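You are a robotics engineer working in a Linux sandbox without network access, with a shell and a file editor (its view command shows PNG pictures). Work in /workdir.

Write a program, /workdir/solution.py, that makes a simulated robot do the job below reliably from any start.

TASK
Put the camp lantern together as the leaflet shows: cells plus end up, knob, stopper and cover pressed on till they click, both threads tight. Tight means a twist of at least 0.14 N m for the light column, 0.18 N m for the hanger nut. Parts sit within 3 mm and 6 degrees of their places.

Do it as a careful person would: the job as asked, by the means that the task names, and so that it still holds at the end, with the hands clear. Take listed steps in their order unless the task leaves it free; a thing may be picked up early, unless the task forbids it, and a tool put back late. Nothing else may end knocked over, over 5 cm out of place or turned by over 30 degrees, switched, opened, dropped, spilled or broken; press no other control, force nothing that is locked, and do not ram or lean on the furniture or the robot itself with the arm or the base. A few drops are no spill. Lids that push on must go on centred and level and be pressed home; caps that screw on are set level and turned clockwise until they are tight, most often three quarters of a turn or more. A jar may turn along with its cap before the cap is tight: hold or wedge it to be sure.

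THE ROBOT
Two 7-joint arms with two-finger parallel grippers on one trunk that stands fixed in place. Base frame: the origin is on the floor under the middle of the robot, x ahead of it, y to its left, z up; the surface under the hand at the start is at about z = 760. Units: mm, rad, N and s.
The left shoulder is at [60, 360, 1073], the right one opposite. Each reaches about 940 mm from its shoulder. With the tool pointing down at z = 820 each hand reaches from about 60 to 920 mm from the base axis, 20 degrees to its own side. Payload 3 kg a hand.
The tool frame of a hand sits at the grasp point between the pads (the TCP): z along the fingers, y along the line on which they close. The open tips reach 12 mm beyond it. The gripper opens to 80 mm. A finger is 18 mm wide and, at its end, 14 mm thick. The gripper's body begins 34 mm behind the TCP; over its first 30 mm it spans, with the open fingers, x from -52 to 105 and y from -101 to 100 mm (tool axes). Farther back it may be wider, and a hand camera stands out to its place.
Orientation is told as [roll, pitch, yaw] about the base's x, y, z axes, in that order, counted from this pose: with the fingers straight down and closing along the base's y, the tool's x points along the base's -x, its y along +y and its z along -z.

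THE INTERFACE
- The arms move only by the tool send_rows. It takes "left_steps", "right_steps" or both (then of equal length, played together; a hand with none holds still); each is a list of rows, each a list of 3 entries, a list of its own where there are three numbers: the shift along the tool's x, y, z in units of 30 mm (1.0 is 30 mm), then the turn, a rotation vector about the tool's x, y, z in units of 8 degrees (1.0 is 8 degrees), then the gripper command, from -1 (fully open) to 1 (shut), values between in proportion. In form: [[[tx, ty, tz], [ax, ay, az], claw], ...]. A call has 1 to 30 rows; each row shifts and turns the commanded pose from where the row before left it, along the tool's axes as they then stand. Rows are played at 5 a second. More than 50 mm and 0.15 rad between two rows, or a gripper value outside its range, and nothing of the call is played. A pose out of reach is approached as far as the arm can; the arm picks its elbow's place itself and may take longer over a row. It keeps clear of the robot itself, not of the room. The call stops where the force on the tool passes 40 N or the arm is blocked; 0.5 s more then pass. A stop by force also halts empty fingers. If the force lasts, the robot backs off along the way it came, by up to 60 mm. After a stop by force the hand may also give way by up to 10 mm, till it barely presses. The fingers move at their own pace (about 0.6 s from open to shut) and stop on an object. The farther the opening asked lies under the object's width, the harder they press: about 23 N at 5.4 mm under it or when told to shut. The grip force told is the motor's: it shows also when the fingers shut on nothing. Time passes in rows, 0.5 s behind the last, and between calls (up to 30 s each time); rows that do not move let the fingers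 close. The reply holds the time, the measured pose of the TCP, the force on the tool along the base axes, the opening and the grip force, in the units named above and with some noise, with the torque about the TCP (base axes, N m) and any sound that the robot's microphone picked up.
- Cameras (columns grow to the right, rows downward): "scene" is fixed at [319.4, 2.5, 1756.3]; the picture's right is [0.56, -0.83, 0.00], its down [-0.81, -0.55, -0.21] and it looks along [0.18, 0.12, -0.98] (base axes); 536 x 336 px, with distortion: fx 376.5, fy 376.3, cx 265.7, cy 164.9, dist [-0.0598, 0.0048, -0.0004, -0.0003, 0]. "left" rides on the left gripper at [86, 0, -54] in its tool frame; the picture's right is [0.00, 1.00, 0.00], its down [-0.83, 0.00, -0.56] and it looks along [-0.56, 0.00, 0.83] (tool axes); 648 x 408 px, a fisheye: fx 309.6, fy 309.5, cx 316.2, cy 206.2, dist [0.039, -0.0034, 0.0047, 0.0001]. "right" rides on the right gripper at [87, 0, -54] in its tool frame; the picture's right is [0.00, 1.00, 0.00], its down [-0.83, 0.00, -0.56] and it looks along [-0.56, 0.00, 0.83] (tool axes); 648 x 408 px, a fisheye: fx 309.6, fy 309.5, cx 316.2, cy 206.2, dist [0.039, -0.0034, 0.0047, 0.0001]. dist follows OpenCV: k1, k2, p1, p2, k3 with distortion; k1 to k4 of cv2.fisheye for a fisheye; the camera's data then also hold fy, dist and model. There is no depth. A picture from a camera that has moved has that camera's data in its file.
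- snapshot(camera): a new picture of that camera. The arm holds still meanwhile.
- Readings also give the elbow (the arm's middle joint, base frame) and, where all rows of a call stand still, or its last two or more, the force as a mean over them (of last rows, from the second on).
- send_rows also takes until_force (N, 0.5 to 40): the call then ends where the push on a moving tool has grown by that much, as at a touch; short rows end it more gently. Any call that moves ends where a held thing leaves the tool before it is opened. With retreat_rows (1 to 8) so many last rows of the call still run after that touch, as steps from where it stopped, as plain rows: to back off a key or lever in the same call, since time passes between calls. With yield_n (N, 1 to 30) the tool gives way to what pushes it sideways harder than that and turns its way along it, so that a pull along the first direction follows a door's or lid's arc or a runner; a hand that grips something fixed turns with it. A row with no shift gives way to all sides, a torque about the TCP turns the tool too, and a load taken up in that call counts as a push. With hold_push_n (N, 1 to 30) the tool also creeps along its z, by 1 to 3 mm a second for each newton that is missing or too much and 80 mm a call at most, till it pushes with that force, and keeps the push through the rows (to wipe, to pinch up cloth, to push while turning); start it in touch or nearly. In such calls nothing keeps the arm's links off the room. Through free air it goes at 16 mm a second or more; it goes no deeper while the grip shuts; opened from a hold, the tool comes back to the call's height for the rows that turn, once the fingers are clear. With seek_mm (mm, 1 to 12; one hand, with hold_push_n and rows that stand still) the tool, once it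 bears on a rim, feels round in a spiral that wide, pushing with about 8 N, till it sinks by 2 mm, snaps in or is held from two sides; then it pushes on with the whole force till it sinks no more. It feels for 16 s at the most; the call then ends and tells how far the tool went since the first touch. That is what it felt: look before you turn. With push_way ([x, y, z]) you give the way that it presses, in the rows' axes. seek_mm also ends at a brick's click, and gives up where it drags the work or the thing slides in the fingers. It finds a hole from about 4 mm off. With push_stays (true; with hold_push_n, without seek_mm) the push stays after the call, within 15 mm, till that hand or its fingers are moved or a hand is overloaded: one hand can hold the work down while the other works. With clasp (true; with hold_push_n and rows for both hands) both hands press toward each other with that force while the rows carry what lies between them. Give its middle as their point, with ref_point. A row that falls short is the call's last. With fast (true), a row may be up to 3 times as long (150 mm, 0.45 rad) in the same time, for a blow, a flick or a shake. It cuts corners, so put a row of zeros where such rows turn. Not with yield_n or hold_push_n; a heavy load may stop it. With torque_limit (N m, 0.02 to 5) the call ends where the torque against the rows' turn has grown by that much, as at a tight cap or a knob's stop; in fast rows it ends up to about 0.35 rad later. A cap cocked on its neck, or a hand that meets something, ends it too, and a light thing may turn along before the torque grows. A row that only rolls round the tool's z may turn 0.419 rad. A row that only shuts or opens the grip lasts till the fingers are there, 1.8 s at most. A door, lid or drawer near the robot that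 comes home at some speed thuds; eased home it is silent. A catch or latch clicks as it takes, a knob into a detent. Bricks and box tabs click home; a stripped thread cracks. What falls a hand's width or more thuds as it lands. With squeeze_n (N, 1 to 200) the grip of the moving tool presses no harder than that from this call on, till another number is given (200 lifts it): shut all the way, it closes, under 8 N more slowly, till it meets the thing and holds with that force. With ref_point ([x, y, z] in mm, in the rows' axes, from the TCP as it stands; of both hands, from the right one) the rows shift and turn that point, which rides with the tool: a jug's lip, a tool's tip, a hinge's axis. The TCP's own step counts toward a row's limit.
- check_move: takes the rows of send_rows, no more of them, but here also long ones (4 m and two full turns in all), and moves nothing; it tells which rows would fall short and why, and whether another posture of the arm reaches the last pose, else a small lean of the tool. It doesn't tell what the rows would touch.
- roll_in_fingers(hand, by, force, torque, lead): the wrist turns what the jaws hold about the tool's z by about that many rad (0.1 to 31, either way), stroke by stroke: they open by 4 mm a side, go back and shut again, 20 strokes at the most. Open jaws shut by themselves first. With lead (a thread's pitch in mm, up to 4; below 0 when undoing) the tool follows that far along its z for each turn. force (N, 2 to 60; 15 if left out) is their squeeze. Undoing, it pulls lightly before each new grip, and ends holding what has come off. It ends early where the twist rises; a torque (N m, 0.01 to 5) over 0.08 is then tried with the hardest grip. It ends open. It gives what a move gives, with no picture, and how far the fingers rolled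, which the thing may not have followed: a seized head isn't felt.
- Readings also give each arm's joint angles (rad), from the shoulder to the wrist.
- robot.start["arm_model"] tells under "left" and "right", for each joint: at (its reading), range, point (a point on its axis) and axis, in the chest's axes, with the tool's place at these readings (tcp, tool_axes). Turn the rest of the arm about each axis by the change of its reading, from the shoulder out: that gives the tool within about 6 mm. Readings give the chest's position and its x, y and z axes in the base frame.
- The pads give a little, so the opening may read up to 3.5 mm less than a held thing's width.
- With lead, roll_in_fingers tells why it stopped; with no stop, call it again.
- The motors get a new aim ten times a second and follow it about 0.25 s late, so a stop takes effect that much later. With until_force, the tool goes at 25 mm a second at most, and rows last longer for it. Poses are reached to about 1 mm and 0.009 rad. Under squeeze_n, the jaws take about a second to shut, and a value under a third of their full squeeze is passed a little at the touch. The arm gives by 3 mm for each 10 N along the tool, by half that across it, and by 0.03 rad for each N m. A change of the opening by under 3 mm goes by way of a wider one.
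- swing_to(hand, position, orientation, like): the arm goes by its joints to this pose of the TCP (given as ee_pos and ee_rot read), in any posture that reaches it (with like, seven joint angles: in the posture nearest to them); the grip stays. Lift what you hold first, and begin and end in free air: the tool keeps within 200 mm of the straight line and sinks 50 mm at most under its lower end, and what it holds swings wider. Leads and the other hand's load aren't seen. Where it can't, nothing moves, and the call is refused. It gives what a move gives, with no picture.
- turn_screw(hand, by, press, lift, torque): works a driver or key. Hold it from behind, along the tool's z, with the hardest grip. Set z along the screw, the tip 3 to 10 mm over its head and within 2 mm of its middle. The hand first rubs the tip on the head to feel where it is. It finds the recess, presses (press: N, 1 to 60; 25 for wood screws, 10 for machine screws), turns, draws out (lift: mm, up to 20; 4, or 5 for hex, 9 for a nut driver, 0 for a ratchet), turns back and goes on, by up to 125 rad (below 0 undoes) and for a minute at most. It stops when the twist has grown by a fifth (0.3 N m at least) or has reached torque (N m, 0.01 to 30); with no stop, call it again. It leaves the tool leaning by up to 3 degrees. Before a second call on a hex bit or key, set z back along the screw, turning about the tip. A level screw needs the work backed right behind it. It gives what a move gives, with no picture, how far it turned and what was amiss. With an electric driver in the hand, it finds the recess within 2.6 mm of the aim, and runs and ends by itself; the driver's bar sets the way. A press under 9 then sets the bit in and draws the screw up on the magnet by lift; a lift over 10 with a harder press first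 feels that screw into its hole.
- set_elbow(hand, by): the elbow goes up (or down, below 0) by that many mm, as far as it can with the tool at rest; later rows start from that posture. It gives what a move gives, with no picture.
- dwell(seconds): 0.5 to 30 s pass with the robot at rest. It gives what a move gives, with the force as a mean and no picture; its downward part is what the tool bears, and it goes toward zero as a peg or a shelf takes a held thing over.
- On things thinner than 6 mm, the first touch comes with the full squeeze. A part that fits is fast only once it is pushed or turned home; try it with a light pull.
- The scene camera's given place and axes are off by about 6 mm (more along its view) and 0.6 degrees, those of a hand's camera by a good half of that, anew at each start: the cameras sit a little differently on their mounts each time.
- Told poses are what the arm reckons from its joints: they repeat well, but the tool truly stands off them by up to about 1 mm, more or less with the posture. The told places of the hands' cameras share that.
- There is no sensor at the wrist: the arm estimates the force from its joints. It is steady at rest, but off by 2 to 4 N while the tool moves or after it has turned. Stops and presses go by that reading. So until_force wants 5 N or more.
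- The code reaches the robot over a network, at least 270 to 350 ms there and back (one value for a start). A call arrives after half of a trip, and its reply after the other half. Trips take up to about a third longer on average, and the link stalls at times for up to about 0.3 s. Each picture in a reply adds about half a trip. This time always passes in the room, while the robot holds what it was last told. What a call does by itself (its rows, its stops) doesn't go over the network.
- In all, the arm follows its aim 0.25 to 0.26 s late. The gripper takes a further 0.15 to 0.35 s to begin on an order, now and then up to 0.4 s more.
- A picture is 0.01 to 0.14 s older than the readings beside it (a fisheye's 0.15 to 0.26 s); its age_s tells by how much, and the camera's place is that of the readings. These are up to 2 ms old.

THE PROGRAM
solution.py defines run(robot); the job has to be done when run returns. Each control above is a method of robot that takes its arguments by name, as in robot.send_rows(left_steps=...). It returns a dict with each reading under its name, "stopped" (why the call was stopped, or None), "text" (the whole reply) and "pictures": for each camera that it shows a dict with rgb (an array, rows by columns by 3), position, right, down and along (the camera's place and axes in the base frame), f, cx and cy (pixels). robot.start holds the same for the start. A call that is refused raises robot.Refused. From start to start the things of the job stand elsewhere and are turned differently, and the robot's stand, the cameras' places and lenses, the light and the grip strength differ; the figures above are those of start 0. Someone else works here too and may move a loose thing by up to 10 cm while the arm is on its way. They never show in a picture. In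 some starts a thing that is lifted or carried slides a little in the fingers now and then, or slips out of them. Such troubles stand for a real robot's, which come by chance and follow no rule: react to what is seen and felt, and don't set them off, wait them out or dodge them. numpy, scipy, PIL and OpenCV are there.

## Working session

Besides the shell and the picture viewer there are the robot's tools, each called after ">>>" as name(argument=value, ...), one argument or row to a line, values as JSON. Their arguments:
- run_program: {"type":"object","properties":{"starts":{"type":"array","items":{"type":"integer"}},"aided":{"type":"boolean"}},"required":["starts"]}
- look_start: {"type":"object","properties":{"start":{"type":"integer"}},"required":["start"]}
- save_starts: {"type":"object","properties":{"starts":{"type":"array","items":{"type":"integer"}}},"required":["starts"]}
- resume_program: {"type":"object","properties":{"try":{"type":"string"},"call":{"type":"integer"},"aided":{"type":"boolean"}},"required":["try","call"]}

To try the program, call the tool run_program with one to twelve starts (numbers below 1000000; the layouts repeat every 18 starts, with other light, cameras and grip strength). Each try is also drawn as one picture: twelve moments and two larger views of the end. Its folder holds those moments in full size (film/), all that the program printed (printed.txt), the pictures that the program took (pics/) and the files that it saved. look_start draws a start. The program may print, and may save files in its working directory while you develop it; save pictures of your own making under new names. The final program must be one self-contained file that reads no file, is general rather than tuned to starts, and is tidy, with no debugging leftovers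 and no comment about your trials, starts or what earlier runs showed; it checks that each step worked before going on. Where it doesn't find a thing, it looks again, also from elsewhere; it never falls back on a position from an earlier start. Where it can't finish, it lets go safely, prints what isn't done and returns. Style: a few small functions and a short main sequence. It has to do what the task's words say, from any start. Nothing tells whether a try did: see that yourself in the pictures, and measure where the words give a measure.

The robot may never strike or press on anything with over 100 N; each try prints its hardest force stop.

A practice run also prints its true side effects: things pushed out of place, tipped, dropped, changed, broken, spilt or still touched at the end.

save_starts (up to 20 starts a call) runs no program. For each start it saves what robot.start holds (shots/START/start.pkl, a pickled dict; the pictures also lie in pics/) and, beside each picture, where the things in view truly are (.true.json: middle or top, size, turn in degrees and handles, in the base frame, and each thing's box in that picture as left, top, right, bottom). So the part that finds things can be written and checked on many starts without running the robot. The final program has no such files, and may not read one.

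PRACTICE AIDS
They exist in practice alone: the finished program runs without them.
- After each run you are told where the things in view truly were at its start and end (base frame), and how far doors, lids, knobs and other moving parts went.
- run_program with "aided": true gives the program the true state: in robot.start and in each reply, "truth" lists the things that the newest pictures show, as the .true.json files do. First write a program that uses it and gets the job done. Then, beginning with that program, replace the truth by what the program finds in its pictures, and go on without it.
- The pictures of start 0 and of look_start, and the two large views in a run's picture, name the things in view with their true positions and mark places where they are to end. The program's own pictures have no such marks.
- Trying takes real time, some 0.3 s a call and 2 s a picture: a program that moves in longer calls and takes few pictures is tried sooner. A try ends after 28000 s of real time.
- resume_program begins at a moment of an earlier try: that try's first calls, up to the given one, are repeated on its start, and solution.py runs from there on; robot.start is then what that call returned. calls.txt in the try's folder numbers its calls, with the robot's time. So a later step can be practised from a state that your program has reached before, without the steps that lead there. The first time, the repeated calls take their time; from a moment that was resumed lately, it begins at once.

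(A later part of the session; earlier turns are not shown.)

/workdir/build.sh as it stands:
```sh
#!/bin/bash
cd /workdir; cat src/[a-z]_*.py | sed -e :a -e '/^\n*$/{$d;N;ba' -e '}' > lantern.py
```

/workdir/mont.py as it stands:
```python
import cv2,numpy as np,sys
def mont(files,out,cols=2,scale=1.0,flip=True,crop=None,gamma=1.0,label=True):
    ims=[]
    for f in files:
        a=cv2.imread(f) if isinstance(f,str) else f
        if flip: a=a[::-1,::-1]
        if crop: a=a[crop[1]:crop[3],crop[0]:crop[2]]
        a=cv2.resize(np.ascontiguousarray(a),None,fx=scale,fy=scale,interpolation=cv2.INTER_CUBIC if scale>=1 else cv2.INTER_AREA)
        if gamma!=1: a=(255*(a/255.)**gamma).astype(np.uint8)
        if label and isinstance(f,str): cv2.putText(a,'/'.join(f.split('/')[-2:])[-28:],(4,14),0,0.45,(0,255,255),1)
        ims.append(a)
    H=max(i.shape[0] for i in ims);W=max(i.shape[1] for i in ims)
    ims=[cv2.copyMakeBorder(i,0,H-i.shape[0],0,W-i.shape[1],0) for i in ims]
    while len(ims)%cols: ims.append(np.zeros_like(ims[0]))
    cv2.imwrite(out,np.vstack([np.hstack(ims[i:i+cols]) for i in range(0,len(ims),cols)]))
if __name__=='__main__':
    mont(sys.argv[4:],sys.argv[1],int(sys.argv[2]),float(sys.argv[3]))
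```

```bash
cd /workdir && cat src/e_scan.py src/f_plan.py && cat dev.py t2.py
```

```text
# ---------------------------------------------------------------- finding things

TABLE, MAT = 760.0, 766.0
ORIGIN, CELLS, CELL = np.array([216.0, -564.0]), (528, 752), 1.5


def floor_plan(z, coarse=1):
    """The middles of the cells of a grid over the bench, at a height."""
    x, y = (ORIGIN[k] + (np.arange(CELLS[k] // coarse) + 0.5) * CELL * coarse for k in (0, 1))
    return np.dstack([*np.meshgrid(x, y, indexing="ij"), np.full((len(x), len(y)), z)])


def cell_of(points):
    return tuple(((points[..., k] - ORIGIN[k]) / CELL).astype(np.int32).clip(0, CELLS[k] - 1) for k in (0, 1))


def grown(image, margin):
    size = 2 * round(margin / CELL) + 1
    return cv2.dilate(image, cv2.getStructuringElement(cv2.MORPH_ELLIPSE, (size, size)))


def distance_from(mask):
    return CELL * cv2.distanceTransform((~mask).astype(np.uint8), cv2.DIST_L2, 5)


class Part:
    def __init__(self, name, shape, pose):
        self.name, self.shape, self.pose = name, shape, pose

    @property
    def middle(self):
        return apply(self.pose, height_of(self.shape) / 2 * UP)


def screens_of(parts):
    return [(part.shape.solids, part.pose) for part in parts]


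def heights_of(parts):
    """The top of the parts over each cell."""
    heights = np.zeros(CELLS, np.float32)
    for corners in sorted((apply(p.pose, hull(s)) for p in parts for s in p.shape.solids + p.shape.bulk),
                          key=lambda corners: corners[:, 2].max()):
        cv2.fillConvexPoly(heights, cv2.convexHull(np.transpose(cell_of(corners)[::-1]).copy()), corners[:, 2].max())
    return heights


def attitudes(name, shape, upright):
    """The ways in which a part can stand, or else lie, on a level surface at z = 0, with its middle over the origin."""
    period = KINDS[name].period
    if upright:
        tips, spins = [np.eye(4)], np.arange(0, period, 15 if period == 15 else 5)
    else:
        tips, spins = [turn(y=90), turn(x=180)] + [turn(x=90)] * (period > 15), np.arange(0, 360, 10)
    corners, middle = np.vstack([hull(solid) for solid in shape.solids]), shift(z=-height_of(shape) / 2)
    tips = [shift(z=-apply(tip @ middle, corners)[:, 2].min()) @ tip @ middle for tip in tips]
    return [turn(z=spin) @ tip for tip in tips for spin in spins if abs(tip[2, 2]) < 0.5 or spin < period]


def locate(part, views, screens, span):
    """Move a part's pose to where the views show it, within about a span of where it was thought to be."""
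    shape, pose, top = part.shape, part.pose, height_of(part.shape)
    leans = grid(0, 0, 0, 14, 14, 0, pitch=2)

    def axes(height):
        return shift(*apply(pose, height * UP))
    pose = search(shape, pose, views, axes(top / 2), grid(span, span, 6, 0, 0, 3, pitch=1.5), screens)
    if part.name != "base":
        pose = search(shape, pose, views, axes(top if lean_of(pose) < 45 else top / 2), leans, screens)
        pose = search(shape, pose, views, axes(top / 2), grid(3, 3, 3, 0, 0, 4), screens)
    return refine(shape, pose, views, axes(top / 2), [4, 4, 4, 4, 4, 4], screens).pose


def likeness(tones, colour):
    """How like a colour these tones (logarithms of colours) are, from 0 to 1. Gloss may make them paler."""
    wanted = np.log(colour, dtype=np.float32)
    light = tones.mean(-1, keepdims=True)
    tint, hue = tones - light, wanted - wanted.mean()
    strength = (tint @ hue / (hue @ hue)).clip(0.6, 1.4)[:, None]
    return np.exp(-np.square(tint - strength * hue).sum(-1) / 0.06 - np.square(light[:, 0] - wanted.mean()) / 0.5)


class Scan:
    """Views of the bench, laid over one another at a height: what is truly at that height comes out sharp."""

    def __init__(self, views):
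        self.views, self.levels, self.beige = views, {}, {}
        for view in views:
            colours, weight = self.laid(view, MAT)
            red, green, blue = (tones := np.log(colours[weight > 0.7] + 8)).T
            beige = tones[(red - blue > 0.2) & (red > green) & (red - green < 0.3) & (green > 4.2)]
            self.beige[view] = np.median(beige, 0) if len(beige) > 2000 else np.log(BEIGE, dtype=np.float32)
        labels, count = ndimage.label(ndimage.binary_opening(self.votes(())[0] > 0.5, iterations=3))
        patches = [np.argwhere(labels == k + 1) for k in range(count)]
        patches = [patch for patch in patches if len(patch) * CELL ** 2 > 250 ** 2]
        if not patches:
            raise Trouble("the mat is not in sight")
        beyond_floor = max(patches, key=lambda patch: patch[:, 0].mean())
        corners = cv2.boxPoints(cv2.minAreaRect(beyond_floor[:, ::-1].astype(np.int32)))
        self.mat = cv2.fillConvexPoly(np.zeros(CELLS, np.uint8), np.rint(corners).astype(np.int32), 1) > 0
        self.aside = distance_from(self.mat)

    def laid(self, view, z, screens=()):
        """The colour of each cell in a view, and how well the view shows it."""
        points = floor_plan(z, 4 if screens else 8)
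        shown = view.shows(points.reshape(-1, 3), screens).reshape(points.shape[:2])
        weight = ndimage.binary_erosion(shown, border_value=1) * 300 / norm(points - place_of(view.pose), axis=2)
        pixels, weight = (cv2.resize(coarse.astype(np.float32), CELLS[::-1]) for coarse in (view.project(points), weight))
        return sample(view.rgb, pixels), weight

    def votes(self, screens):
        """For each cell, the shares of the views in which it looks like the mat, and like neither mat nor table."""
        mat, other, total = 0, 0, 0.05
        for view in self.views:
            colours, weight = self.laid(view, MAT, screens)
            tones = np.log(cv2.blur(colours, (3, 3)) + 8) - self.beige[view]
            light = tones.mean(2)
            like = (norm(tones - light[..., None], axis=2) < 0.06) & (light > -0.5) & (light < 0.25)
            mat, other, total = mat + weight * like, other + weight * (~like & (light > -0.5)), total + weight
        return mat / total, other / total

    def ground(self, parts):
        """The height of all but the parts. What is not bare is taken to be the higher, the wider it is."""
        clutter = ndimage.binary_opening(self.votes(screens_of(parts))[1] > 0.7, iterations=2)
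        clutter[:self.mat.any(1).argmax()] = False
        clutter = ndimage.binary_fill_holes(clutter) & (grown(heights_of(parts), 6) == 0)
        heights = MAT + np.maximum(14, 1.3 * distance_from(~clutter))
        return np.where(clutter, heights, np.where(self.mat, MAT, TABLE)).astype(np.float32)

    def level(self, z):
        """The tone of each cell, and its edge as a complex number of twice the edge's angle."""
        z = TABLE + 3 * round((z - TABLE) / 3)
        if z not in self.levels:
            tones, edge, total = 0, 0, 1e-3
            for view in self.views:
                colours, weight = self.laid(view, z)
                dx, dy = (cv2.Sobel(np.sqrt(colours + 4), -1, *way) for way in ((0, 1), (1, 0)))
                xx, xy, yy = (cv2.transform(square, np.ones((1, 3))) for square in (dx * dx, dx * dy, dy * dy))
                edge = edge + np.dstack([xx - yy, 2 * xy]) * (weight / (xx + yy + 12))[..., None]
                tones, total = tones + (np.log(colours + 8) - self.beige[view]) * weight[..., None], total + weight
            edge = cv2.GaussianBlur(edge / (total[..., None] + 0.5), None, 0.6)
            tones = tones / total[..., None] + np.log(BEIGE, dtype=np.float32)
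            self.levels[z] = tones.reshape(-1, 3), edge.view(np.complex64).ravel()
        return self.levels[z]

    def read(self, layer, point, cells):
        """The tone (layer 0) or the edge (1) at a point, when its origin is moved over each of the cells."""
        return self.level(point[2])[layer].take(cells + int(np.rint(point[:2] / CELL) @ [CELLS[1], 1]), 0, mode="clip")

    def colour_fit(self, name, pose, cells, most=None):
        spots = list(KINDS[name].spots.items())[:most]
        fits = [likeness(self.read(0, apply(pose, spot), cells), colour) for spot, colour in spots]
        return np.mean(fits, 0) if fits else np.full(len(cells), 0.9)

    def outline_fit(self, shape, pose, cells):
        points, ways = edges(shape, pose[2, :3] * 3e3, 5.0)
        marks = list(zip(apply(pose, points), ways @ pose[:2, :3].T @ [1, 1j]))[::len(points) // 80 + 1]
        return sum((self.read(1, point, cells) * -np.complex64(way * way).conj()).real for point, way in marks) / len(marks)

    def guesses(self, name, shape, upright, known):
        """The likeliest poses of a part, away from the known parts."""
        rests = [shift(z=z) @ pose for pose in attitudes(name, shape, upright) for z in (TABLE, MAT)]
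        free = np.flatnonzero((grown(heights_of(known), 4) == 0) & (self.aside < 200))
        score, which = np.zeros(CELLS), np.zeros(CELLS, int)
        for k, rest in enumerate(rests):
            cells = free[self.colour_fit(name, rest, free, 1) > 0.02]
            fit = self.outline_fit(shape, rest, cells) + 0.4 * self.colour_fit(name, rest, cells).clip(0, 0.7) - self.aside.flat[cells] / 1000
            better = fit > score.flat[cells]
            score.flat[cells[better]], which.flat[cells[better]] = fit[better], k
        peaks = np.argwhere((score > 0.1) & (score == ndimage.maximum_filter(score, 9)))
        peaks = peaks[np.argsort(-score[tuple(peaks.T)])][:16]
        return [shift(*ORIGIN + (peak + 0.5) * CELL) @ rests[which[tuple(peak)]] for peak in peaks]

    def rating(self, part, screens):
        """How well edges, colours and place speak for a part: beyond doubt from about 0.35 on."""
        cell = cell_of(part.middle)
        colours = self.colour_fit(part.name, shift(*-part.middle[:2]) @ part.pose, np.array([cell[0] * CELLS[1] + cell[1]]))
        odd = self.aside[cell] / 3000 + (lean_of(part.pose) > 45) * (0.02 if KINDS[part.name].spots else 0.08)
        return evidence(part.shape, part.pose, self.views, screens) + 0.15 * colours[0] - odd

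    def find(self, name, shape, count, known):
        """Rated candidates for the parts of a kind, best first. They may stand, or else lie."""
        screens, rated = screens_of(known), []
        for upright in (True, False)[:1 if name == "base" else 2]:
            parts = [Part(name, shape, pose) for pose in self.guesses(name, shape, upright, known)]
            for part in parts[:count] + sorted(parts[count:], key=lambda part: -self.rating(part, screens))[:3]:
                part.pose = locate(part, self.views, screens, 3 + KINDS[name].width / 25)
                rated.append((self.rating(part, screens), part))
            found = []
            for rating, part in sorted(rated, key=lambda entry: -entry[0]):
                if rating > 0.2 and all(depth_in(shape.solids, apply(inv(p.pose), part.middle)) < -4 for _, p in found):
                    found.append((rating, part))
            if len(found) >= count and found[count - 1][0] > 0.33 and name not in ("stopper", "knob"):
                break
        return found
# ---------------------------------------------------------------- choosing grasps

# The arm, the tool's pose in the part's frame, the pose that the part is to get, and how awkward it all is.
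Plan = namedtuple("Plan", "arm grip goal cost")
MOST_LEAN = 50


class Relief:
    """The height of everything on the bench."""

    def __init__(self, ground, parts):
        heights = np.maximum(ground, heights_of(parts))
        self.grown = {margin: grown(heights, margin) for margin in (2, 7, 18)}

    def rise(self, poses, points, margin):
        """How far points, carried by each of the poses, would have to rise to clear all within a margin."""
        points = apply(poses, points)
        return (self.grown[margin][cell_of(points)] - points[..., 2]).max(-1)

    def crowding(self, poses, opening):
        """How tight a place each of these poses is for the hand: infinite where it does not fit."""
        cost = np.where(lean_of(poses @ FINGERS_DOWN) < MOST_LEAN, 0.0, np.inf)
        for margin, room, weight in ((2, 0.4, 1e9), (7, 5, 0.2), (18, 10, 0.05)):
            open_ = cost < 1e3
            cost[open_] += weight * (self.rise(poses[open_], hand_points(opening), margin) + room).clip(0, 12)
        return np.where(cost < 1e3, cost, np.inf)


def opening_for(name):
    return KINDS[name].width + (8 if name in ("knob", "stopper") else 11)


@lru_cache(maxsize=None)
def grips_of(name, upright):
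    """Poses of the tool at which it can hold a part, in the part's frame, and how awkward each is."""
    kind, options = KINDS[name], []
    tilts = (0, 10, 20, 30, 40, 48) if upright else (30, 40, 48, 60, 75, 90, 105, 120, 135, 150, 180)
    for (rank, height), tilt, side in product(enumerate(kind.grips[:1 if upright else None]), tilts, (1, -1)):
        for back in (0, 3.5, 7)[:3 if tilt else 1] if upright else (0, 5, 8, 11, 14):
            grip = shift(z=height) @ turn(y=side * tilt) @ FINGERS_DOWN @ shift(z=-back)
            points = apply(grip, hand_points(opening_for(name)))
            if (side > 0 or tilt % 180) and depth_in(SHAPES[name].solids + SHAPES[name].bulk, points).max() < -1.5:
                spins = range(0, 360, 90 if name == "stopper" else 15)
                options += [(turn(z=spin) @ grip, (tilt / 20) ** 1.5 * upright + back / 7 + rank / 4) for spin in spins]
                if upright:
                    break
    return tuple(map(np.array, zip(*options)))


def reach_cost(arm, *poses):
    strain = np.max([arm.strain(pose) for pose in poses], 0)
    return np.where(strain < 0.93, 4 * strain ** 3, np.inf)


def hover_pose(name, tool, lift):
    """From where the hand's camera sees both a held part and its place: a wide part is held aside."""
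    return shift(z=lift) @ tool @ shift(x=-70 * (name in ("cover", "roof")))


def choose_plan(arms, relief, part, goals, lift, most_tilt, held=None):
    """The least awkward way to take a part and bring it to one of the goals, coming from so high above."""
    grips, costs = grips_of(part.name, lean_of(part.pose) < 30)
    costs = np.where(lean_of(grips @ FINGERS_DOWN) < most_tilt + 1, costs, np.inf)
    opening, tools = opening_for(part.name), part.pose @ grips
    tools = tools[usable := np.isfinite(costs) & (abs(tools[:, 2, 1]) < 0.3)]
    costs = costs[usable] + relief.crowding(tools, opening)
    options = [(cost, arm, grip) for arm in arms for grip, cost in
               zip(grips[usable], costs + reach_cost(arm, tools, shift(z=70) @ tools) + arm.dislike(tools))]
    best = Plan(None, None, None, np.inf)
    for cost, arm, grip in sorted(options, key=lambda option: option[0]):
        if cost >= best.cost - 0.5:
            break
        tools = goals @ grip
        total = cost + reach_cost(arm, tools, hover_pose(part.name, tools, lift)) + arm.dislike(tools)
        total[total < best.cost] += relief.crowding(tools[total < best.cost], opening)
        if total.min() < best.cost:
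            best = Plan(arm, grip, goals[total.argmin()], total.min())
    return best


def seat_poses(lantern, step):
    return np.array([lantern.pose @ step.seat @ turn(z=spin) for spin in range(0, 360, KINDS[step.name].period)])


def plan_step(arms, ground, lantern, loose, step):
    """The best plan for a step, and the part to take for it."""
    lift, plans = height_of(lantern.shape) + 15 - step.seat[2, 3], []
    for part in loose:
        if part.name == step.name:
            relief = Relief(ground, [lantern] + [other for other in loose if other is not part])
            most_tilt = 0 if step.hold == "thread" else MOST_LEAN
            plans.append((choose_plan(arms, relief, part, seat_poses(lantern, step), lift, most_tilt), part))
    return min(plans, key=lambda entry: entry[0].cost)
import pickle,sys
from lantern import *
import lantern as L
from mont import mont
np.set_printoptions(suppress=True,precision=2,linewidth=200)
def tool_of(d,h):
    T=shift(*d[h+'_ee_pos']);T[:3,:3]=Rotation.from_euler('xyz',d[h+'_ee_rot']).as_matrix()@FINGERS_DOWN[:3,:3];return T
def load(f,mount=None):
    d=pickle.load(open(f,'rb'));h,p=list(d['pictures'].items())[0]
    v=View(p,np.eye(4) if mount is None else mount,[(gripper(d[h+'_width']),tool_of(d,h))]);v.d=d;v.tool=tool_of(d,h);return v
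def overlay(v,items,zoom=3,size=200,gamma=.75,centre=None):
    ms=[mark_edges(v,s,T,2) for s,T in items]
    c=np.vstack([m.pixels for m in ms]) if centre is None else np.array([centre])
    c=(c.min(0)+c.max(0))/2 if len(c) else v.centre
    o=c-size/2
    im=cv2.warpAffine(v.rgb,np.array([[zoom,0,-o[0]*zoom],[0,zoom,-o[1]*zoom]],float),(int(size*zoom),int(size*zoom)),flags=cv2.INTER_CUBIC)
    im=np.ascontiguousarray((255*(im.clip(0,255)/255)**gamma).astype(np.uint8)[...,::-1])
    for m in ms:
        if not len(m.points): continue
        off,w=nearest_edges(m,2)
        for p,a,b in zip(m.pixels,off,w):
            cv2.circle(im,tuple(np.rint((p-o)*zoom).astype(int)),1,(0,255,0) if abs(a)<.7 and b>.4 else (0,0,255),-1)
    return im
def pp(T): return f'{np.round(T[:3,3],1)} yaw {bearing(T[:2,0]):.1f} lean {lean_of(T):.1f}'
def tune(name,shape,pose,views,dims):
    """dims: list of (label, fn(shape,delta)->shape); prints best delta"""
    out=[]
    for lab,fn in dims:
        ds=np.arange(-3,3.01,.25);sc=[]
        for d in ds:
            s=0
            for v in views:
                m=mark_edges(v,fn(shape,d),pose,1)
                if len(m.points):
                    g=m.strength[:,len(m.offsets)//2];s+=(g/(g+25)).sum()/len(g)
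            sc.append(s)
        sc=np.array(sc);out.append('%s %+.2f (%.3f)'%(lab,ds[sc.argmax()],(sc.max()-np.median(sc))/len(views)))
    print('  ',name,'; '.join(out))
def ed(*mods):
    def fn(shape,d):
        S=[list(shape.solids),list(shape.rims)]
        for grp,i,fields in mods:
            s=S[grp][i];S[grp][i]=s._replace(**{f:getattr(s,f)+d for f in fields.split()})
        return Shape(tuple(S[0]),tuple(S[1]))
    return fn
from scipy.spatial import cKDTree
def fitdims(make,p0,sets,free_mount=False,prior=2.0,iters=6):
    """sets: list of [pose, views, spread]; make(**p)->Shape"""
    p=dict(p0);keys=list(p)
    for it in range(iters):
        S=make(**p);rows=[];n=len(keys)+6*len(sets);reach=3 if it<2 else 2
        for k,(T,vs,sp) in enumerate(sets):
            for v in vs:
                m=mark_edges(v,S,T,reach)
                if not len(m.points): continue
                J=np.zeros((len(m.points),n));J[:,len(keys)+6*k:len(keys)+6*k+6]=drift(m,T,T);eye=apply(inv(T),place_of(v.pose))
                for j,key in enumerate(keys):
                    q=dict(p);q[key]+=.05;P,W=edges(make(**q),eye);d,i=cKDTree(np.c_[P,abs(W)*3]).query(np.c_[m.points,abs(edges(S,eye)[1][cKDTree(edges(S,eye)[0]).query(m.points)[1]])*3])
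                    J[:,j]=np.where(d<.12,((v.project(apply(T,P[i]))-m.pixels)*m.normals).sum(1)/.05,0)
                rows.append((J,*nearest_edges(m,reach)))
        J=np.vstack([r[0] for r in rows]);o=np.hstack([r[1] for r in rows]);w=np.hstack([r[2] for r in rows])
        K=np.diag(1/np.square([prior]*len(keys)+[x for s in sets for x in s[2]]));st=np.zeros(n)
        away=np.r_[[p[k]-p0[k] for k in keys],np.zeros(n-len(keys))]
        for _ in range(6):
            t=.5*w/(1+((o-J@st)/.5)**2);A=J.T*t@J+K;st=np.linalg.solve(A,J.T*t@o-K@away)
        for j,key in enumerate(keys): p[key]+=st[j]
        for k,s in enumerate(sets): s[0]=s[0]@nudge(st[len(keys)+6*k:][:6])
    sd=np.sqrt(np.diag(np.linalg.inv(A)))
    print('  ',' '.join(f'{k}={p[k]:.2f}({sd[j]:.1f})' for j,k in enumerate(keys)),'| med res %.2f'%np.median(abs(o-J@st)[w>.5]),[pp(s[0]) for s in sets][:2])
    return make(**p)
def loadv(f):
    rgb,told,focal,centre,lens,mount,pose,width=pickle.load(open(f,'rb'))[:8]
    v=View.__new__(View);v.rgb=rgb.astype(np.float32);v.told=told;v.focal=focal;v.centre=centre;v.lens=lens;v.mount=mount;v.screens=[(gripper(width),pose)];v.tool=pose;return v
def bgr(v): return np.ascontiguousarray(v.rgb.astype(np.uint8)[...,::-1])
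import glob
def shots(s):
    sh,things=pickle.load(open(glob.glob(f'runs/02[89]_start{s}/shots.pkl')[0],'rb'));mounts={'left':np.eye(4),'right':np.eye(4)};vs=[]
    for tag,side,p,pose,w in sh:
        v=View(p,mounts[side],[(gripper(w),pose)]);v.tag=tag;v.side=side;v.tool=pose;vs.append(v)
    return vs,things
NAMES={'lantern base':'base','purple cell':'cell','frosted globe':'globe','guard rod':'rod','lantern roof':'roof','dimmer knob':'knob','port stopper':'stopper','battery cover':'cover','light column':'column','hanger nut':'nut'}
HT={'base':38,'cell':65,'globe':74,'rod':85,'roof':25,'knob':16,'stopper':21,'cover':72,'column':94,'nut':34}
def true_parts(things):
    out=[]
    for t in things:
        if t['name'] not in NAMES: continue
        k=NAMES[t['name']];T=shift(*t['centre'])@turn(z=t['yaw'])@shift(y=16*(k=='base'),z=-HT[k]/2)
        if any(k==a and norm(T[:3,3]-b[:3,3])<5 for a,b,_ in out): continue
        out.append((k,T,t['tilt']))
    return out
def survey_views(s):
    vs,th=shots(s);M=pickle.load(open('mounts.pkl','rb'))
    for v in vs: v.mount[:]=M[s,v.side]
    return [v for v in vs if v.tag=='survey'],true_parts(th)
class FakeRobot:
    start=pickle.load(open('/workdir/shots/0/start.pkl','rb'))
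def found(s):
    parts,ground,mat=pickle.load(open(f'found/{s}.pkl','rb'))
    for p in parts:
        p.shape=SHAPES[p.name]
        if lean_of(p.pose)<4 or p.name in('knob','nut','stopper') and lean_of(p.pose)<20:
            p.pose=shift(*p.middle[:2],MAT if mat[cell_of(p.middle)] else TABLE)@turn(z=bearing(p.pose[:2,0]))
    return [p for p in parts if p.name=='base'][0],[p for p in parts if p.name!='base'],ground,mat
from dev import *
import time
arms=[Arm(FakeRobot,s) for s in('left','right')]
for s in map(int,sys.argv[1:]):
    lantern,loose,ground,mat=found(s);t0=time.time();o=[]
    for k,step in enumerate(LEAFLET):
        lantern.shape=lantern_shape(LEAFLET[:k])
        plan,part=plan_step(arms,ground,lantern,loose,step);loose.remove(part)
        if plan.arm is None: o.append(step.name.upper()+'!')
        else:
            t=lean_of(plan.grip@FINGERS_DOWN)
            if t>1 or plan.cost>6: o.append(f'{step.name}:{plan.arm.side[0]}{t:.0f}({plan.cost:.0f})')
    print(s-18,place_of(lantern.pose)[:2].round(),round(bearing(lantern.pose[:2,0])),' '.join(o),'%.0fs'%(time.time()-t0),flush=True)
```

```bash
cd /workdir && cat exp.py && cat solution.py && head -40 survey.txt | cut -c1-260
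```

```text
import sys,pickle; sys.path.insert(0,'/workdir')
from lantern import *
np.set_printoptions(suppress=True,precision=2,linewidth=200)
NAMES={'lantern base':'base','purple cell':'cell','frosted globe':'globe','guard rod':'rod','lantern roof':'roof','dimmer knob':'knob','port stopper':'stopper','battery cover':'cover','light column':'column','hanger nut':'nut'}
def pp(T): return f'{np.round(T[:3,3],1)} yaw {bearing(T[:2,0]):.1f} lean {lean_of(T):.1f}'
def truth(robot,cam='scene'):
    out={}
    for t in robot.snapshot(camera=cam)['truth']:
        if t['name'] not in NAMES: continue
        T=shift(*t['centre'][:2],t['foot_top_z'][0])@turn(z=t['yaw'])
        if t['name']=='lantern base': T=T@shift(y=16)
        out.setdefault(NAMES[t['name']],[]).append(T)
    return out
def show(a,tag):
    ex=[l for l in a.text.split('\n') if not l.startswith(('left_','right_','chest','time','left joints','right joints'))]
    ex=[l for l in ex if not l.startswith('stops so far')];print('  ',tag,[l for l in a.text.split('\n') if l.startswith('time')][0],pp(a.pose@FINGERS_DOWN),'F',a.force,'w',a.width,ex)
GRIP={'knob':(14,20),'stopper':(21,20),'cell':(58,18),'cover':(72,49),'column':(63,20),'globe':(72,57),'rod':(79,10),'roof':(26.5,33),'nut':(14,28)}
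N=[0]
def look(a,tag):
    v=a.look();N[0]+=1
    pickle.dump((v.rgb.astype(np.uint8),v.told,v.focal,v.centre,v.lens,a.mount.copy(),a.pose,a.width),open(f'v{N[0]:03d}_{tag}.pkl','wb'));return v
def travel(a,goal,z=960):
    up=lambda p: shift(z=max(0,z-p[2,3]))@p
    a.move(up(a.pose),up(goal),goal)
def calibrate(a,name,T):
    c=apply(T,[0,0,SHAPES[name].solids[0].z1]);e=a.easy_heading(c);vs=[]
    for h,p in ((100,0),(35,25),(-30,-5),(-100,15)):
        while a.strain(sight(c,e+h*a.sign,p,190))>.9: p-=5
        a.move(sight(c,e+h*a.sign,p,190));vs.append(look(a,'cal'));show(a,'cal')
    for v in vs[:1]: T=search(SHAPES[name],T,vs,T,grid(4,4,3,0,0,2))
    f=fit_mount(SHAPES[name],T,vs);print('mount',a.side,step_of(a.mount),pp(f.pose),f.support)
def pick(a,name,T,heading,z=960):
    S=SHAPES[name];h,w=GRIP[name];top=max(s.z1 for s in S.solids)+(19 if name=='nut' else 0)
    G=lambda T: shift(*apply(T,[0,0,h]))@turn(z=heading(T))@FINGERS_DOWN
    a.claw=-1
    travel(a,shift(z=110)@G(T),z);v1=look(a,name+'1')
    T=search(S,T,[v1],T,grid(4,4,0,0,0,0 if name not in('cover','roof','stopper') else 3))
    T=refine(S,T,[v1],T,[5,5,1,1,1,5]).pose
    a.claw=1-min(w+14,80)/40
    a.move(shift(z=max(top-h,0)+24)@G(T));v2=look(a,name+'2')
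    f=refine(S,T,[v1,v2],T,[5,5,1,1,1,5]);T=f.pose;print(name,'at',pp(T),f.support)
    a.move(G(T),stride=10,until_force=15);show(a,'at grip')
    a.claw=1;a.stand();show(a,'shut');held=inv(a.pose)@T
    held[1,3]=0
    a.move(shift(z=30)@a.pose,stride=15)
    return held
def hover(a,name,held,L,lantern,target,z=960,off=0):
    """target(L): pose of the part just above its rim"""
    goal=lambda: target(L)@inv(held)
    travel(a,shift(z=15)@goal()@shift(x=-off),z);v=look(a,name+'H');show(a,'hover')
    S=SHAPES[name];P=a.pose@held
    f=refine(S,P,[v],a.pose,[1,.3,.7,.3,2,.3]);print('held',step_of(inv(a.pose)@f.pose@inv(held)),f.support,f.count);held=inv(a.pose)@f.pose
    g=refine(lantern,L,[v],L,[3,3,.3,.1,.1,3],[(S.solids,f.pose)]);print('lantern',pp(g.pose),step_of(inv(L)@g.pose),g.support,g.count);L=g.pose
    a.move(shift(z=3)@goal(),stride=10);show(a,'near')
    for k in range(3):
        e=step_of(inv(target(L))@a.pose@held);print('     off',e)
        if norm(e[:2])<.3 or k==2: break
        a.move(shift(z=2-k)@goal())
    return held,L
def rel(a,held,L): return step_of(inv(L)@a.pose@held)
_note=Arm.note
def note(self,reply):
    _note(self,reply)
    for l in reply['text'].split('\n'):
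        if l.startswith('heard'): print('      ***',reply['time'],l,[k for k in reply if not k.startswith(('left','right','chest'))] if not hasattr(Arm,'said') else '');Arm.said=1
Arm.note=note
def tr(robot,cam,names):
    print('      ',[(t['name'],t['centre'],t['yaw'],t['tilt'],t['foot_top_z']) for t in robot.snapshot(camera=cam)['truth'] if any(n in t['name'] for n in names)])
def dz(a,d,n=1,**k):
    r=a.play([[[0,0,d/30/n],[0,0,0],a.claw]]*n,**k);print('     dz',d,a.pose[:3,3],a.force,a.stopped or '');return r
def joined(*placed):
    S,Rm=[],[]
    for name,(x,y,z) in placed:
        mv=lambda s:s._replace(x=s.x+x,y=s.y+y,z0=s.z0+z,z1=s.z1+z)
        S+=map(mv,SHAPES[name].solids);Rm+=map(mv,SHAPES[name].rims)
    return Shape(tuple(S),tuple(Rm))
def spin_for(held,L,want,period=None):
    s=wrap(want-bearing((inv(held)@FINGERS_DOWN)[:2,0])-bearing(L[:2,0]))
    return s if period is None else round(s/period)*period
def sink(a,held,L,depth,F=8,stride=5):
    a.move(shift(z=-depth)@a.pose,stride=stride,until_force=F);show(a,'sink');print('      rel',rel(a,held,L))
def extra(r): return [l for l in r['text'].split('\n') if not l.startswith(('left_','right_','chest','left joints','right joints'))]
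import sys; sys.path.insert(0,'/workdir')
from exp import *
def run(robot):
    arms=[Arm(robot,s) for s in('left','right')];things={};shots=[]
    def shot(a,tag):
        r=robot.snapshot(camera=a.side)
        for t in r['truth']: things[(t['name'],tuple(t['centre']))]=t
        shots.append((tag,a.side,r['pictures'][a.side],a.pose,a.width))
    def park(a): a.move(shift(350,450*a.sign,1050)@FINGERS_DOWN)
    park(arms[1])
    for a,ys,name in zip(arms,((330,90),(-270,-30)),('battery cover','lantern roof')):
        for x,y in ((690,ys[0]),(690,ys[1]),(460,ys[1]),(460,ys[0])):
            a.move(sight((x,y,766),0,12,340));shot(a,'survey')
        t=[t for t in things.values() if t['name']==name][0]
        c=np.r_[t['centre'][:2],t['foot_top_z'][1]-13];e=a.easy_heading(c)
        for h,p in ((100,0),(35,25),(-30,-5),(-100,15)):
            d=190 if a.sign>0 else 230
            while a.strain(sight(c,e+h*a.sign,p,d))>.9: p-=5
            g=sight(c,e+h*a.sign,p,d);g[2,3]=max(g[2,3],895)
            a.move(g);shot(a,'cal')
        a.move(shift(z=100)@a.pose);park(a)
    a.claw=1
    for k in ({},dict(squeeze_n=30),dict(squeeze_n=60),dict(squeeze_n=200)):
        a.open(20);a.claw=1;a.stand(8,**k);print(k,[l for l in a.text.split("\n") if "right_finger" in l])
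    pickle.dump((shots,list(things.values())),open('shots.pkl','wb'))
--- 0
[554.0, 295.2, 1023.2] [600.2, -189.4, 1089.7] [ 319.4    2.5 1756.3] [-0.2, -0.1, 1073.0] 16
   battery cover  [439.0, 353.0, 802.0] [92.0, 92.0, 72.0] 149.0 0 [766.0, 838.0] 
   dimmer knob    [310.0, -158.0, 768.0] [20.0, 20.0, 16.0] -175.0 0 [760.0, 776.0] 
   frosted globe  [329.0, -90.0, 803.0] [57.0, 57.0, 74.0] -124.0 0 [766.0, 840.0] 
   guard rod      [592.0, -147.0, 808.0] [10.0, 10.0, 85.0] -90.0 0 [766.0, 851.0] 
   guard rod      [592.0, -109.0, 808.0] [10.0, 10.0, 85.0] -90.0 0 [766.0, 851.0] 
   guard rod      [592.0, -71.0, 808.0] [10.0, 10.0, 85.0] -90.0 0 [766.0, 851.0] 
   guard rod      [592.0, -33.0, 808.0] [10.0, 10.0, 85.0] -90.0 0 [766.0, 851.0] 
   hanger nut     [377.0, 80.0, 783.0] [28.0, 28.0, 34.0] -66.0 0 [766.0, 800.0] 
   lantern base   [544.0, 52.0, 785.0] [92.0, 124.0, 38.0] 82.0 0 [766.0, 804.0] 
   lantern roof   [446.0, -85.0, 778.0] [92.0, 92.0, 25.0] 85.0 0 [766.0, 791.0] 
   light column   [432.0, 53.0, 813.0] [26.0, 26.0, 94.0] -177.0 0 [766.0, 860.0] 
   port stopper   [387.0, 134.0, 776.0] [20.0, 14.0, 21.0] -153.0 0 [766.0, 787.0] 
   purple cell    [552.0, 357.0, 799.0] [18.0, 18.0, 66.0] 157.0 0 [766.0, 831.0] 
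   purple cell    [591.0, 382.0, 799.0] [18.0, 18.0, 66.0] 165.0 0 [766.0, 831.0] 
   purple cell    [592.0, 271.0, 799.0] [18.0, 18.0, 66.0] -90.0 0 [766.0, 831.0] 
   purple cell    [608.0, 153.0, 799.0] [18.0, 18.0, 66.0] 41.0 0 [766.0, 831.0] 
--- 1
[640.9, 276.2, 1094.0] [495.0, -164.7, 1070.1] [ 314.7  -81.3 1726.9] [-0.1, -0.1, 1073.0] 16
   battery cover  [578.0, 377.0, 802.0] [92.0, 92.0, 72.0] 42.0 0 [766.0, 838.0] 
   dimmer knob    [538.0, -201.0, 774.0] [20.0, 20.0, 16.0] -105.0 0 [766.0, 782.0] 
   frosted globe  [603.0, 209.0, 803.0] [57.0, 57.0, 74.0] -120.0 0 [766.0, 840.0] 
   guard rod      [692.0, -147.0, 808.0] [10.0, 10.0, 85.0] -90.0 0 [766.0, 851.0] 
   guard rod      [692.0, -109.0, 808.0] [10.0, 10.0, 85.0] -90.0 0 [766.0, 851.0] 
   guard rod      [692.0, -71.0, 808.0] [10.0, 10.0, 85.0] -90.0 0 [766.0, 851.0] 
   guard rod      [692.0, -33.0, 808.0] [10.0, 10.0, 85.0] -90.0 0 [766.0, 851.0] 
   hanger nut     [452.0, 65.0, 783.0] [28.0, 28.0, 34.0] 12.0 0 [766.0, 800.0] 
   lantern base   [691.0, 59.0, 785.0] [92.0, 124.0, 38.0] 117.0 0 [766.0, 804.0] 
   lantern roof   [543.0, 89.0, 778.0] [92.0, 92.0, 25.0] -69.0 0 [766.0, 791.0] 
   light column   [405.0, 119.0, 807.0] [26.0, 26.0, 94.0] 42.0 0 [760.0, 854.0] 
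   port stopper   [458.0, -37.0, 776.0] [20.0, 14.0, 21.0] 62.0 0 [766.0, 787.0] 
   purple cell    [692.0, 271.0, 799.0] [18.0, 18.0, 66.0] -90.0 0 [766.0, 831.0] 
   purple cell    [692.0, 309.0, 799.0] [18.0, 18.0, 66.0] -90.0 0 [766.0, 831.0] 
   purple cell    [692.0, 347.0, 799.0] [18.0, 18.0, 66.0] -90.0 0 [766.0, 831.0] 
   purple cell    [760.0, 161.0, 793.0] [18.0, 18.0, 66.0] -78.0 0 [760.0, 825.0] 
--- 2
[604.7, 164.8, 1089.3] [496.6, -340.0, 1053.1] [ 442.3 -223.2 1741.3] [0.0, 0.0, 1072.9] 16
   battery cover  [672.0, 229.0, 802.0] [92.0, 92.0, 72.0] 92.0 0 [766.0, 838.0] 
   dimmer knob    [723.0, -216.0, 774.0] [20.0, 20.0, 16.0] -46.0 0 [766.0, 782.0] 
```

```bash
cd /workdir && export OMP_NUM_THREADS=1 && ./build.sh; python t2.py $(seq 18 35); ls runs/025_start1 runs/026_start1 runs/027_start1; cat runs/025_start1/printed.txt | cut -c1-220 | head -70
```

```text
0 [528.  55.] 82 KNOB! STOPPER! 1s
1 [677.  52.] 117 knob:l10(1) rod:l10(2) rod:r20(3) 1s
2 [758. -30.] 88 knob:r20(4) STOPPER! cell:r10(1) cell:l20(2) cell:l20(3) cell:l10(3) cover:l20(2) globe:r20(2) rod:r10(3) rod:r10(1) rod:r20(4) rod:r20(3) roof:r10(2) 1s
3 [599. 111.] 8 knob:l10(1) CELL! rod:l10(1) 1s
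4 [679. 102.] 85 knob:l10(2) rod:l10(1) rod:r10(1) rod:l10(2) rod:r20(3) 1s
5 [782. -53.] 159 KNOB! STOPPER! cell:l20(2) cell:l30(5) cell:l40(7) cell:l10(4) cover:l20(3) globe:r20(2) rod:r10(1) rod:r20(6) rod:r20(4) rod:r40(9) roof:r10(2) NUT! 1s
6 [666. 107.] 73 knob:r30(6) STOPPER! rod:r10(1) rod:l10(1) 1s
7 [603. 108.] -172 knob:l10(1) rod:l10(1) rod:r10(1) 1s
8 [572.  32.] 6 knob:l10(1) STOPPER! 1s
9 [707. -16.] -37 knob:r10(1) STOPPER! cell:l10(1) cell:l10(1) globe:r10(2) rod:r20(2) rod:r10(2) 1s
10 [708.  -3.] -91 knob:l10(1) stopper:r0(6) cell:l10(1) cell:l10(1) globe:r10(2) rod:r10(2) rod:r20(2) 1s
11 [751.  66.] -66 knob:l10(1) cell:l10(1) cell:l10(1) globe:l10(2) rod:l20(4) rod:l20(6) rod:r10(4) rod:r20(2) roof:r20(3) 1s
12 [825. -43.] -5 STOPPER! cell:l40(5) cell:l30(4) cell:r40(6) cell:r40(8) cover:r20(3) COLUMN! globe:r30(3) rod:r40(8) rod:r30(8) rod:r20(2) ROD! roof:r20(3) NUT! 1s
13 [657.  30.] -99 knob:l10(2) rod:r10(1) 1s
14 [616.  -4.] 79 knob:r10(4) STOPPER! 1s
15 [617.  22.] 76 knob:r10(4) CELL! rod:r10(1) 1s
16 [652.   0.] -90 knob:r10(1) STOPPER! rod:r10(1) 1s
17 [678.  68.] -67 knob:l10(1) STOPPER! rod:l10(2) rod:r20(2) rod:r10(1) 1s
runs/025_start1:
calls.txt
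film
film.png
pics
printed.txt
solution.py

runs/026_start1:
calls.txt
film
film.png
pics
printed.txt
solution.py
v001_globe1.pkl
v002_globe2.pkl
v003_globeH.pkl
v004_globeabove.pkl
v005_globein.pkl
v006_globeafter.pkl
v007_rod1.pkl
v008_rod2.pkl
v009_rodH.pkl
v010_rodin.pkl
v011_rodafter.pkl
v012_rod1.pkl
v013_rod2.pkl
v014_rodH.pkl
v015_rodin.pkl
v016_rodafter.pkl
v017_rod1.pkl
v018_rod2.pkl
v019_rodH.pkl
v020_rodin.pkl
v021_rodafter.pkl
v022_rod1.pkl
v023_rod2.pkl
v024_rodH.pkl
v025_rodin.pkl
v026_rodafter.pkl
v027_roof1.pkl
v028_roof2.pkl
v029_roofH.pkl
v030_roofin.pkl
v031_roofafter.pkl

runs/027_start1:
calls.txt
film
film.png
pics
printed.txt
solution.py
v001_nut1.pkl
v002_nut2.pkl
v003_nutH.pkl
v004_nutin.pkl
v005_stroke.pkl
v006_stroke.pkl
v007_stroke.pkl
v008_stroke.pkl
v009_stroke.pkl
v010_nutafter.pkl
start [677.6  50.3 928.2] yaw 51.0 lean 0.3 [ 0.   1.1 -2. ] ['left_ft_torque: [-0.23, 0.0, 0.05]', 'left_finger_force: 0.0']       [('lantern base', [691.0, 55.0, 785.0], 114.0, 0, [766.0, 804.0]), ('battery cover', [67
shut [677.5  49.9 927.8] yaw 50.4 lean 0.4 [-0.5  1.  -2.1] ['left_ft_torque: [-0.31, -0.09, 0.17]', 'left_finger_force: 6.4']       [('lantern base', [691.0, 55.0, 785.0], 114.0, 0, [766.0, 804.0]), ('battery cover', [6
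free [677.7  49.5 927.8] yaw -4.8 lean 0.5 [ 2.2 -1.2 -1.4] ['left_ft_torque: [-0.11, 0.03, 0.06]', 'left_finger_force: 5.7']       [('lantern base', [691.0, 56.0, 785.0], 114.0, 0, [766.0, 804.0]), ('battery cover', [67
shut 6 [677.6  49.5 928. ] yaw -4.8 lean 0.5 [ 2.  -1.  -0.5] ['left_ft_torque: [-0.19, -0.06, -0.04]', 'left_finger_force: 5.3']       [('lantern base', [691.0, 56.0, 785.0], 114.0, 0, [766.0, 804.0]), ('battery cover',
   [676.7  49.8 928.2] yaw -14.5 lean 0.5 [ 1.2 -1.4 -1.9] ['left_ft_torque: [-0.13, -0.1, 0.12]', 'left_finger_force: 5.1']       [('lantern base', [691.0, 56.0, 785.0], 114.0, 0, [766.0, 804.0]), ('battery cover', [676
   [676.9  49.4 928.1] yaw -24.7 lean 0.6 [-1.3  0.  -1. ] ['left_ft_torque: [-0.02, -0.24, 0.13]', 'left_finger_force: 5.2']       [('lantern base', [691.0, 56.0, 785.0], 114.0, 0, [766.0, 804.0]), ('battery cover', [67
   [677.3  49.2 927.8] yaw -34.8 lean 0.5 [ 0.2 -0.4 -0.9] ['left_ft_torque: [0.14, -0.05, 0.12]', 'left_finger_force: 5.7']       [('lantern base', [691.0, 56.0, 785.0], 114.0, 0, [766.0, 804.0]), ('battery cover', [676
shut 10 [676.5  49.9 928. ] yaw -34.8 lean 0.5 [-1.7 -1.3 -0.5] ['left_ft_torque: [0.08, -0.34, 0.12]', 'left_finger_force: 8.1']       [('lantern base', [691.0, 56.0, 785.0], 114.0, 0, [766.0, 804.0]), ('battery cover',
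   [677.3  49.2 928.2] yaw -44.6 lean 0.4 [-1.5 -1.1 -0.5] ['left_ft_torque: [0.16, -0.06, 0.03]', 'left_finger_force: 8.5']       [('lantern base', [691.0, 56.0, 785.0], 114.0, 0, [766.0, 804.0]), ('battery cover', [676
   [677.   49.4 928.2] yaw -54.6 lean 0.5 [ 0.7 -1.6 -2. ] ['left_ft_torque: [0.12, -0.14, 0.04]', 'left_finger_force: 8.0']       [('lantern base', [691.0, 56.0, 785.0], 114.0, 0, [766.0, 804.0]), ('battery cover', [676
   [677.2  49.  928.2] yaw -64.4 lean 0.4 [-0.6 -1.8  0.5] ['left_ft_torque: [0.14, -0.04, 0.06]', 'left_finger_force: 8.4']       [('lantern base', [691.0, 56.0, 785.0], 114.0, 0, [766.0, 804.0]), ('battery cover', [676
shut 14 [676.7  50.  927.9] yaw -64.4 lean 0.4 [ 0.7  0.7 -0.3] ['left_ft_torque: [0.06, -0.03, 0.14]', 'left_finger_force: 12.4']       [('lantern base', [691.0, 56.0, 785.0], 114.0, 0, [766.0, 804.0]), ('battery cover'
   [676.8  49.8 927.9] yaw -74.4 lean 0.5 [ 0.5  0.1 -1.2] ['left_ft_torque: [0.21, -0.1, 0.12]', 'left_finger_force: 12.6']       [('lantern base', [691.0, 56.0, 785.0], 114.0, 0, [766.0, 804.0]), ('battery cover', [676
   [676.8  49.9 927.9] yaw -84.4 lean 0.5 [-0.1 -0.5 -0.9] ['left_ft_torque: [0.1, -0.34, 0.25]', 'left_finger_force: 12.7']       [('lantern base', [691.0, 56.0, 785.0], 114.0, 0, [766.0, 804.0]), ('battery cover', [676
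   [676.8  49.9 927.9] yaw -94.4 lean 0.4 [ 0.4 -1.1  0.4] ['left_ft_torque: [0.48, -0.08, 0.25]', 'left_finger_force: 12.8']       [('lantern base', [691.0, 56.0, 785.0], 114.0, 0, [766.0, 804.0]), ('battery cover', [67
shut 18 [676.8  50.  927.9] yaw -94.3 lean 0.8 [ 0.3 -0.4 -0.4] ['left_ft_torque: [0.45, 0.06, 0.22]', 'left_finger_force: 15.4']       [('lantern base', [691.0, 56.0, 785.0], 114.0, 0, [766.0, 804.0]), ('battery cover',
   [676.9  50.1 927.8] yaw -104.1 lean 0.6 [-1.1  0.2  0.2] ['left_ft_torque: [0.3, -0.14, 0.13]', 'left_finger_force: 16.2']       [('lantern base', [691.0, 56.0, 785.0], 114.0, 0, [766.0, 804.0]), ('battery cover', [67
   [676.9  49.6 927.9] yaw -114.4 lean 0.6 [-1.  -1.4  0.2] ['left_ft_torque: [0.31, -0.27, 0.19]', 'left_finger_force: 16.6']       [('lantern base', [691.0, 56.0, 785.0], 114.0, 0, [766.0, 804.0]), ('battery cover', [6
   [677.2  50.1 927.9] yaw -124.4 lean 0.4 [-1.7 -0.9 -0.8] ['left_ft_torque: [0.53, -0.25, 0.16]', 'left_finger_force: 16.2']       [('lantern base', [691.0, 56.0, 785.0], 113.0, 0, [766.0, 804.0]), ('battery cover', [6
shut 22 [677.1  50.1 927.9] yaw -124.4 lean 0.6 [ 0.8 -1.2 -0.4] ['left_ft_torque: [0.56, -0.13, 0.08]', 'left_finger_force: 22.3']       [('lantern base', [691.0, 56.0, 785.0], 113.0, 0, [766.0, 804.0]), ('battery cover
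   [677.1  50.2 927.8] yaw -134.4 lean 0.5 [ 0.6 -0.6 -0.8] ['left_ft_torque: [0.28, -0.14, 0.32]', 'left_finger_force: 22.0']       [('lantern base', [691.0, 56.0, 785.0], 113.0, 0, [766.0, 804.0]), ('battery cover', [6
   [677.4  50.1 927.8] yaw -144.1 lean 0.5 [ 0.6 -1.4 -1. ] ['left_ft_torque: [0.48, -0.14, 0.19]', 'left_finger_force: 21.9']       [('lantern base', [691.0, 56.0, 785.0], 113.0, 0, [766.0, 804.0]), ('battery cover', [6
   [676.8  50.5 927.8] yaw -154.1 lean 0.6 [-0.8  0.5  1.1] ['left_ft_torque: [0.47, -0.17, 0.28]', 'left_finger_force: 22.6']       [('lantern base', [692.0, 56.0, 785.0], 113.0, 0, [766.0, 804.0]), ('battery cover', [6
shut 30 [676.9  50.2 927.5] yaw -154.4 lean 0.6 [-0.3  0.3  0. ] ['left_ft_torque: [0.38, -0.22, -0.07]', 'left_finger_force: 26.0']       [('lantern base', [692.0, 56.0, 785.0], 113.0, 0, [766.0, 804.0]), ('battery cove
   [677.3  49.8 927.5] yaw -164.0 lean 0.7 [ 0.2 -0.6  0.1] ['left_ft_torque: [0.43, -0.19, 0.36]', 'left_finger_force: 26.8']       [('lantern base', [693.0, 55.0, 785.0], 110.0, 0, [766.0, 804.0]), ('battery cover', [6
   [676.9  50.  927.5] yaw -174.4 lean 0.6 [-0.3 -0.5  0.3] ['left_ft_torque: [0.46, -0.16, 0.19]', 'left_finger_force: 25.9']       [('lantern base', [693.0, 55.0, 785.0], 110.0, 0, [766.0, 804.0]), ('battery cover', [6
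   [677.   50.2 927.5] yaw 175.9 lean 0.7 [ 0.7 -0.3 -0.7] ['left_ft_torque: [0.44, -0.32, 0.48]', 'left_finger_force: 26.2']       [('lantern base', [693.0, 55.0, 785.0], 110.0, 0, [766.0, 804.0]), ('battery cover', [67
shut 45 [677.6  50.  928. ] yaw 175.4 lean 0.8 [0.2 1.4 0.3] ['left_ft_torque: [0.3, -0.48, 0.11]', 'left_finger_force: 44.7']       [('lantern base', [693.0, 55.0, 785.0], 110.0, 0, [766.0, 804.0]), ('battery cover', [6
   [677.2  49.  928.1] yaw 165.7 lean 0.5 [ 1.5 -2.2 -0.3] ['left_ft_torque: [0.18, -0.11, 0.28]', 'left_finger_force: 45.3']       [('lantern base', [694.0, 51.0, 785.0], 101.0, 0, [766.0, 804.0]), ('battery cover', [67
   [677.8  50.2 928.1] yaw 156.0 lean 0.4 [0.5 0.1 0.8] ['left_ft_torque: [0.39, -0.12, 0.1]', 'left_finger_force: 45.0']       [('lantern base', [694.0, 50.0, 785.0], 93.0, 0, [766.0, 804.0]), ('battery cover', [678.0, 
   [677.3  50.7 928.1] yaw 145.8 lean 0.5 [ 0.1 -0.5  0.2] ['left_ft_torque: [0.33, -0.3, 0.23]', 'left_finger_force: 45.5']       [('lantern base', [694.0, 48.0, 785.0], 83.0, 0, [766.0, 804.0]), ('battery cover', [678.
     dz -2.5 [677.4  50.5 928.1] [ 1.2 -1.7 -4.8] 
     dz -2.5 [677.3  49.8 930.5] [ 1.1 -0.9 -6.5] 
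     dz -2.5 [677.7  49.8 935.5] [ 0.3  0.  -6.5] 
     dz -2.5 [677.1  49.9 937.8] [ 0.3 -0.2 -6.7] 
lifted [677.1  49.9 937.8] yaw 145.5 lean 0.3 [ 0.3 -0.2 -6.7] ['left_ft_torque: [0.44, -0.43, -0.02]', 'left_finger_force: 44.9']       [('lantern base', [693.0, 47.0, 795.0], 83.0, 0, [775.0, 814.0]), ('battery cover',
```

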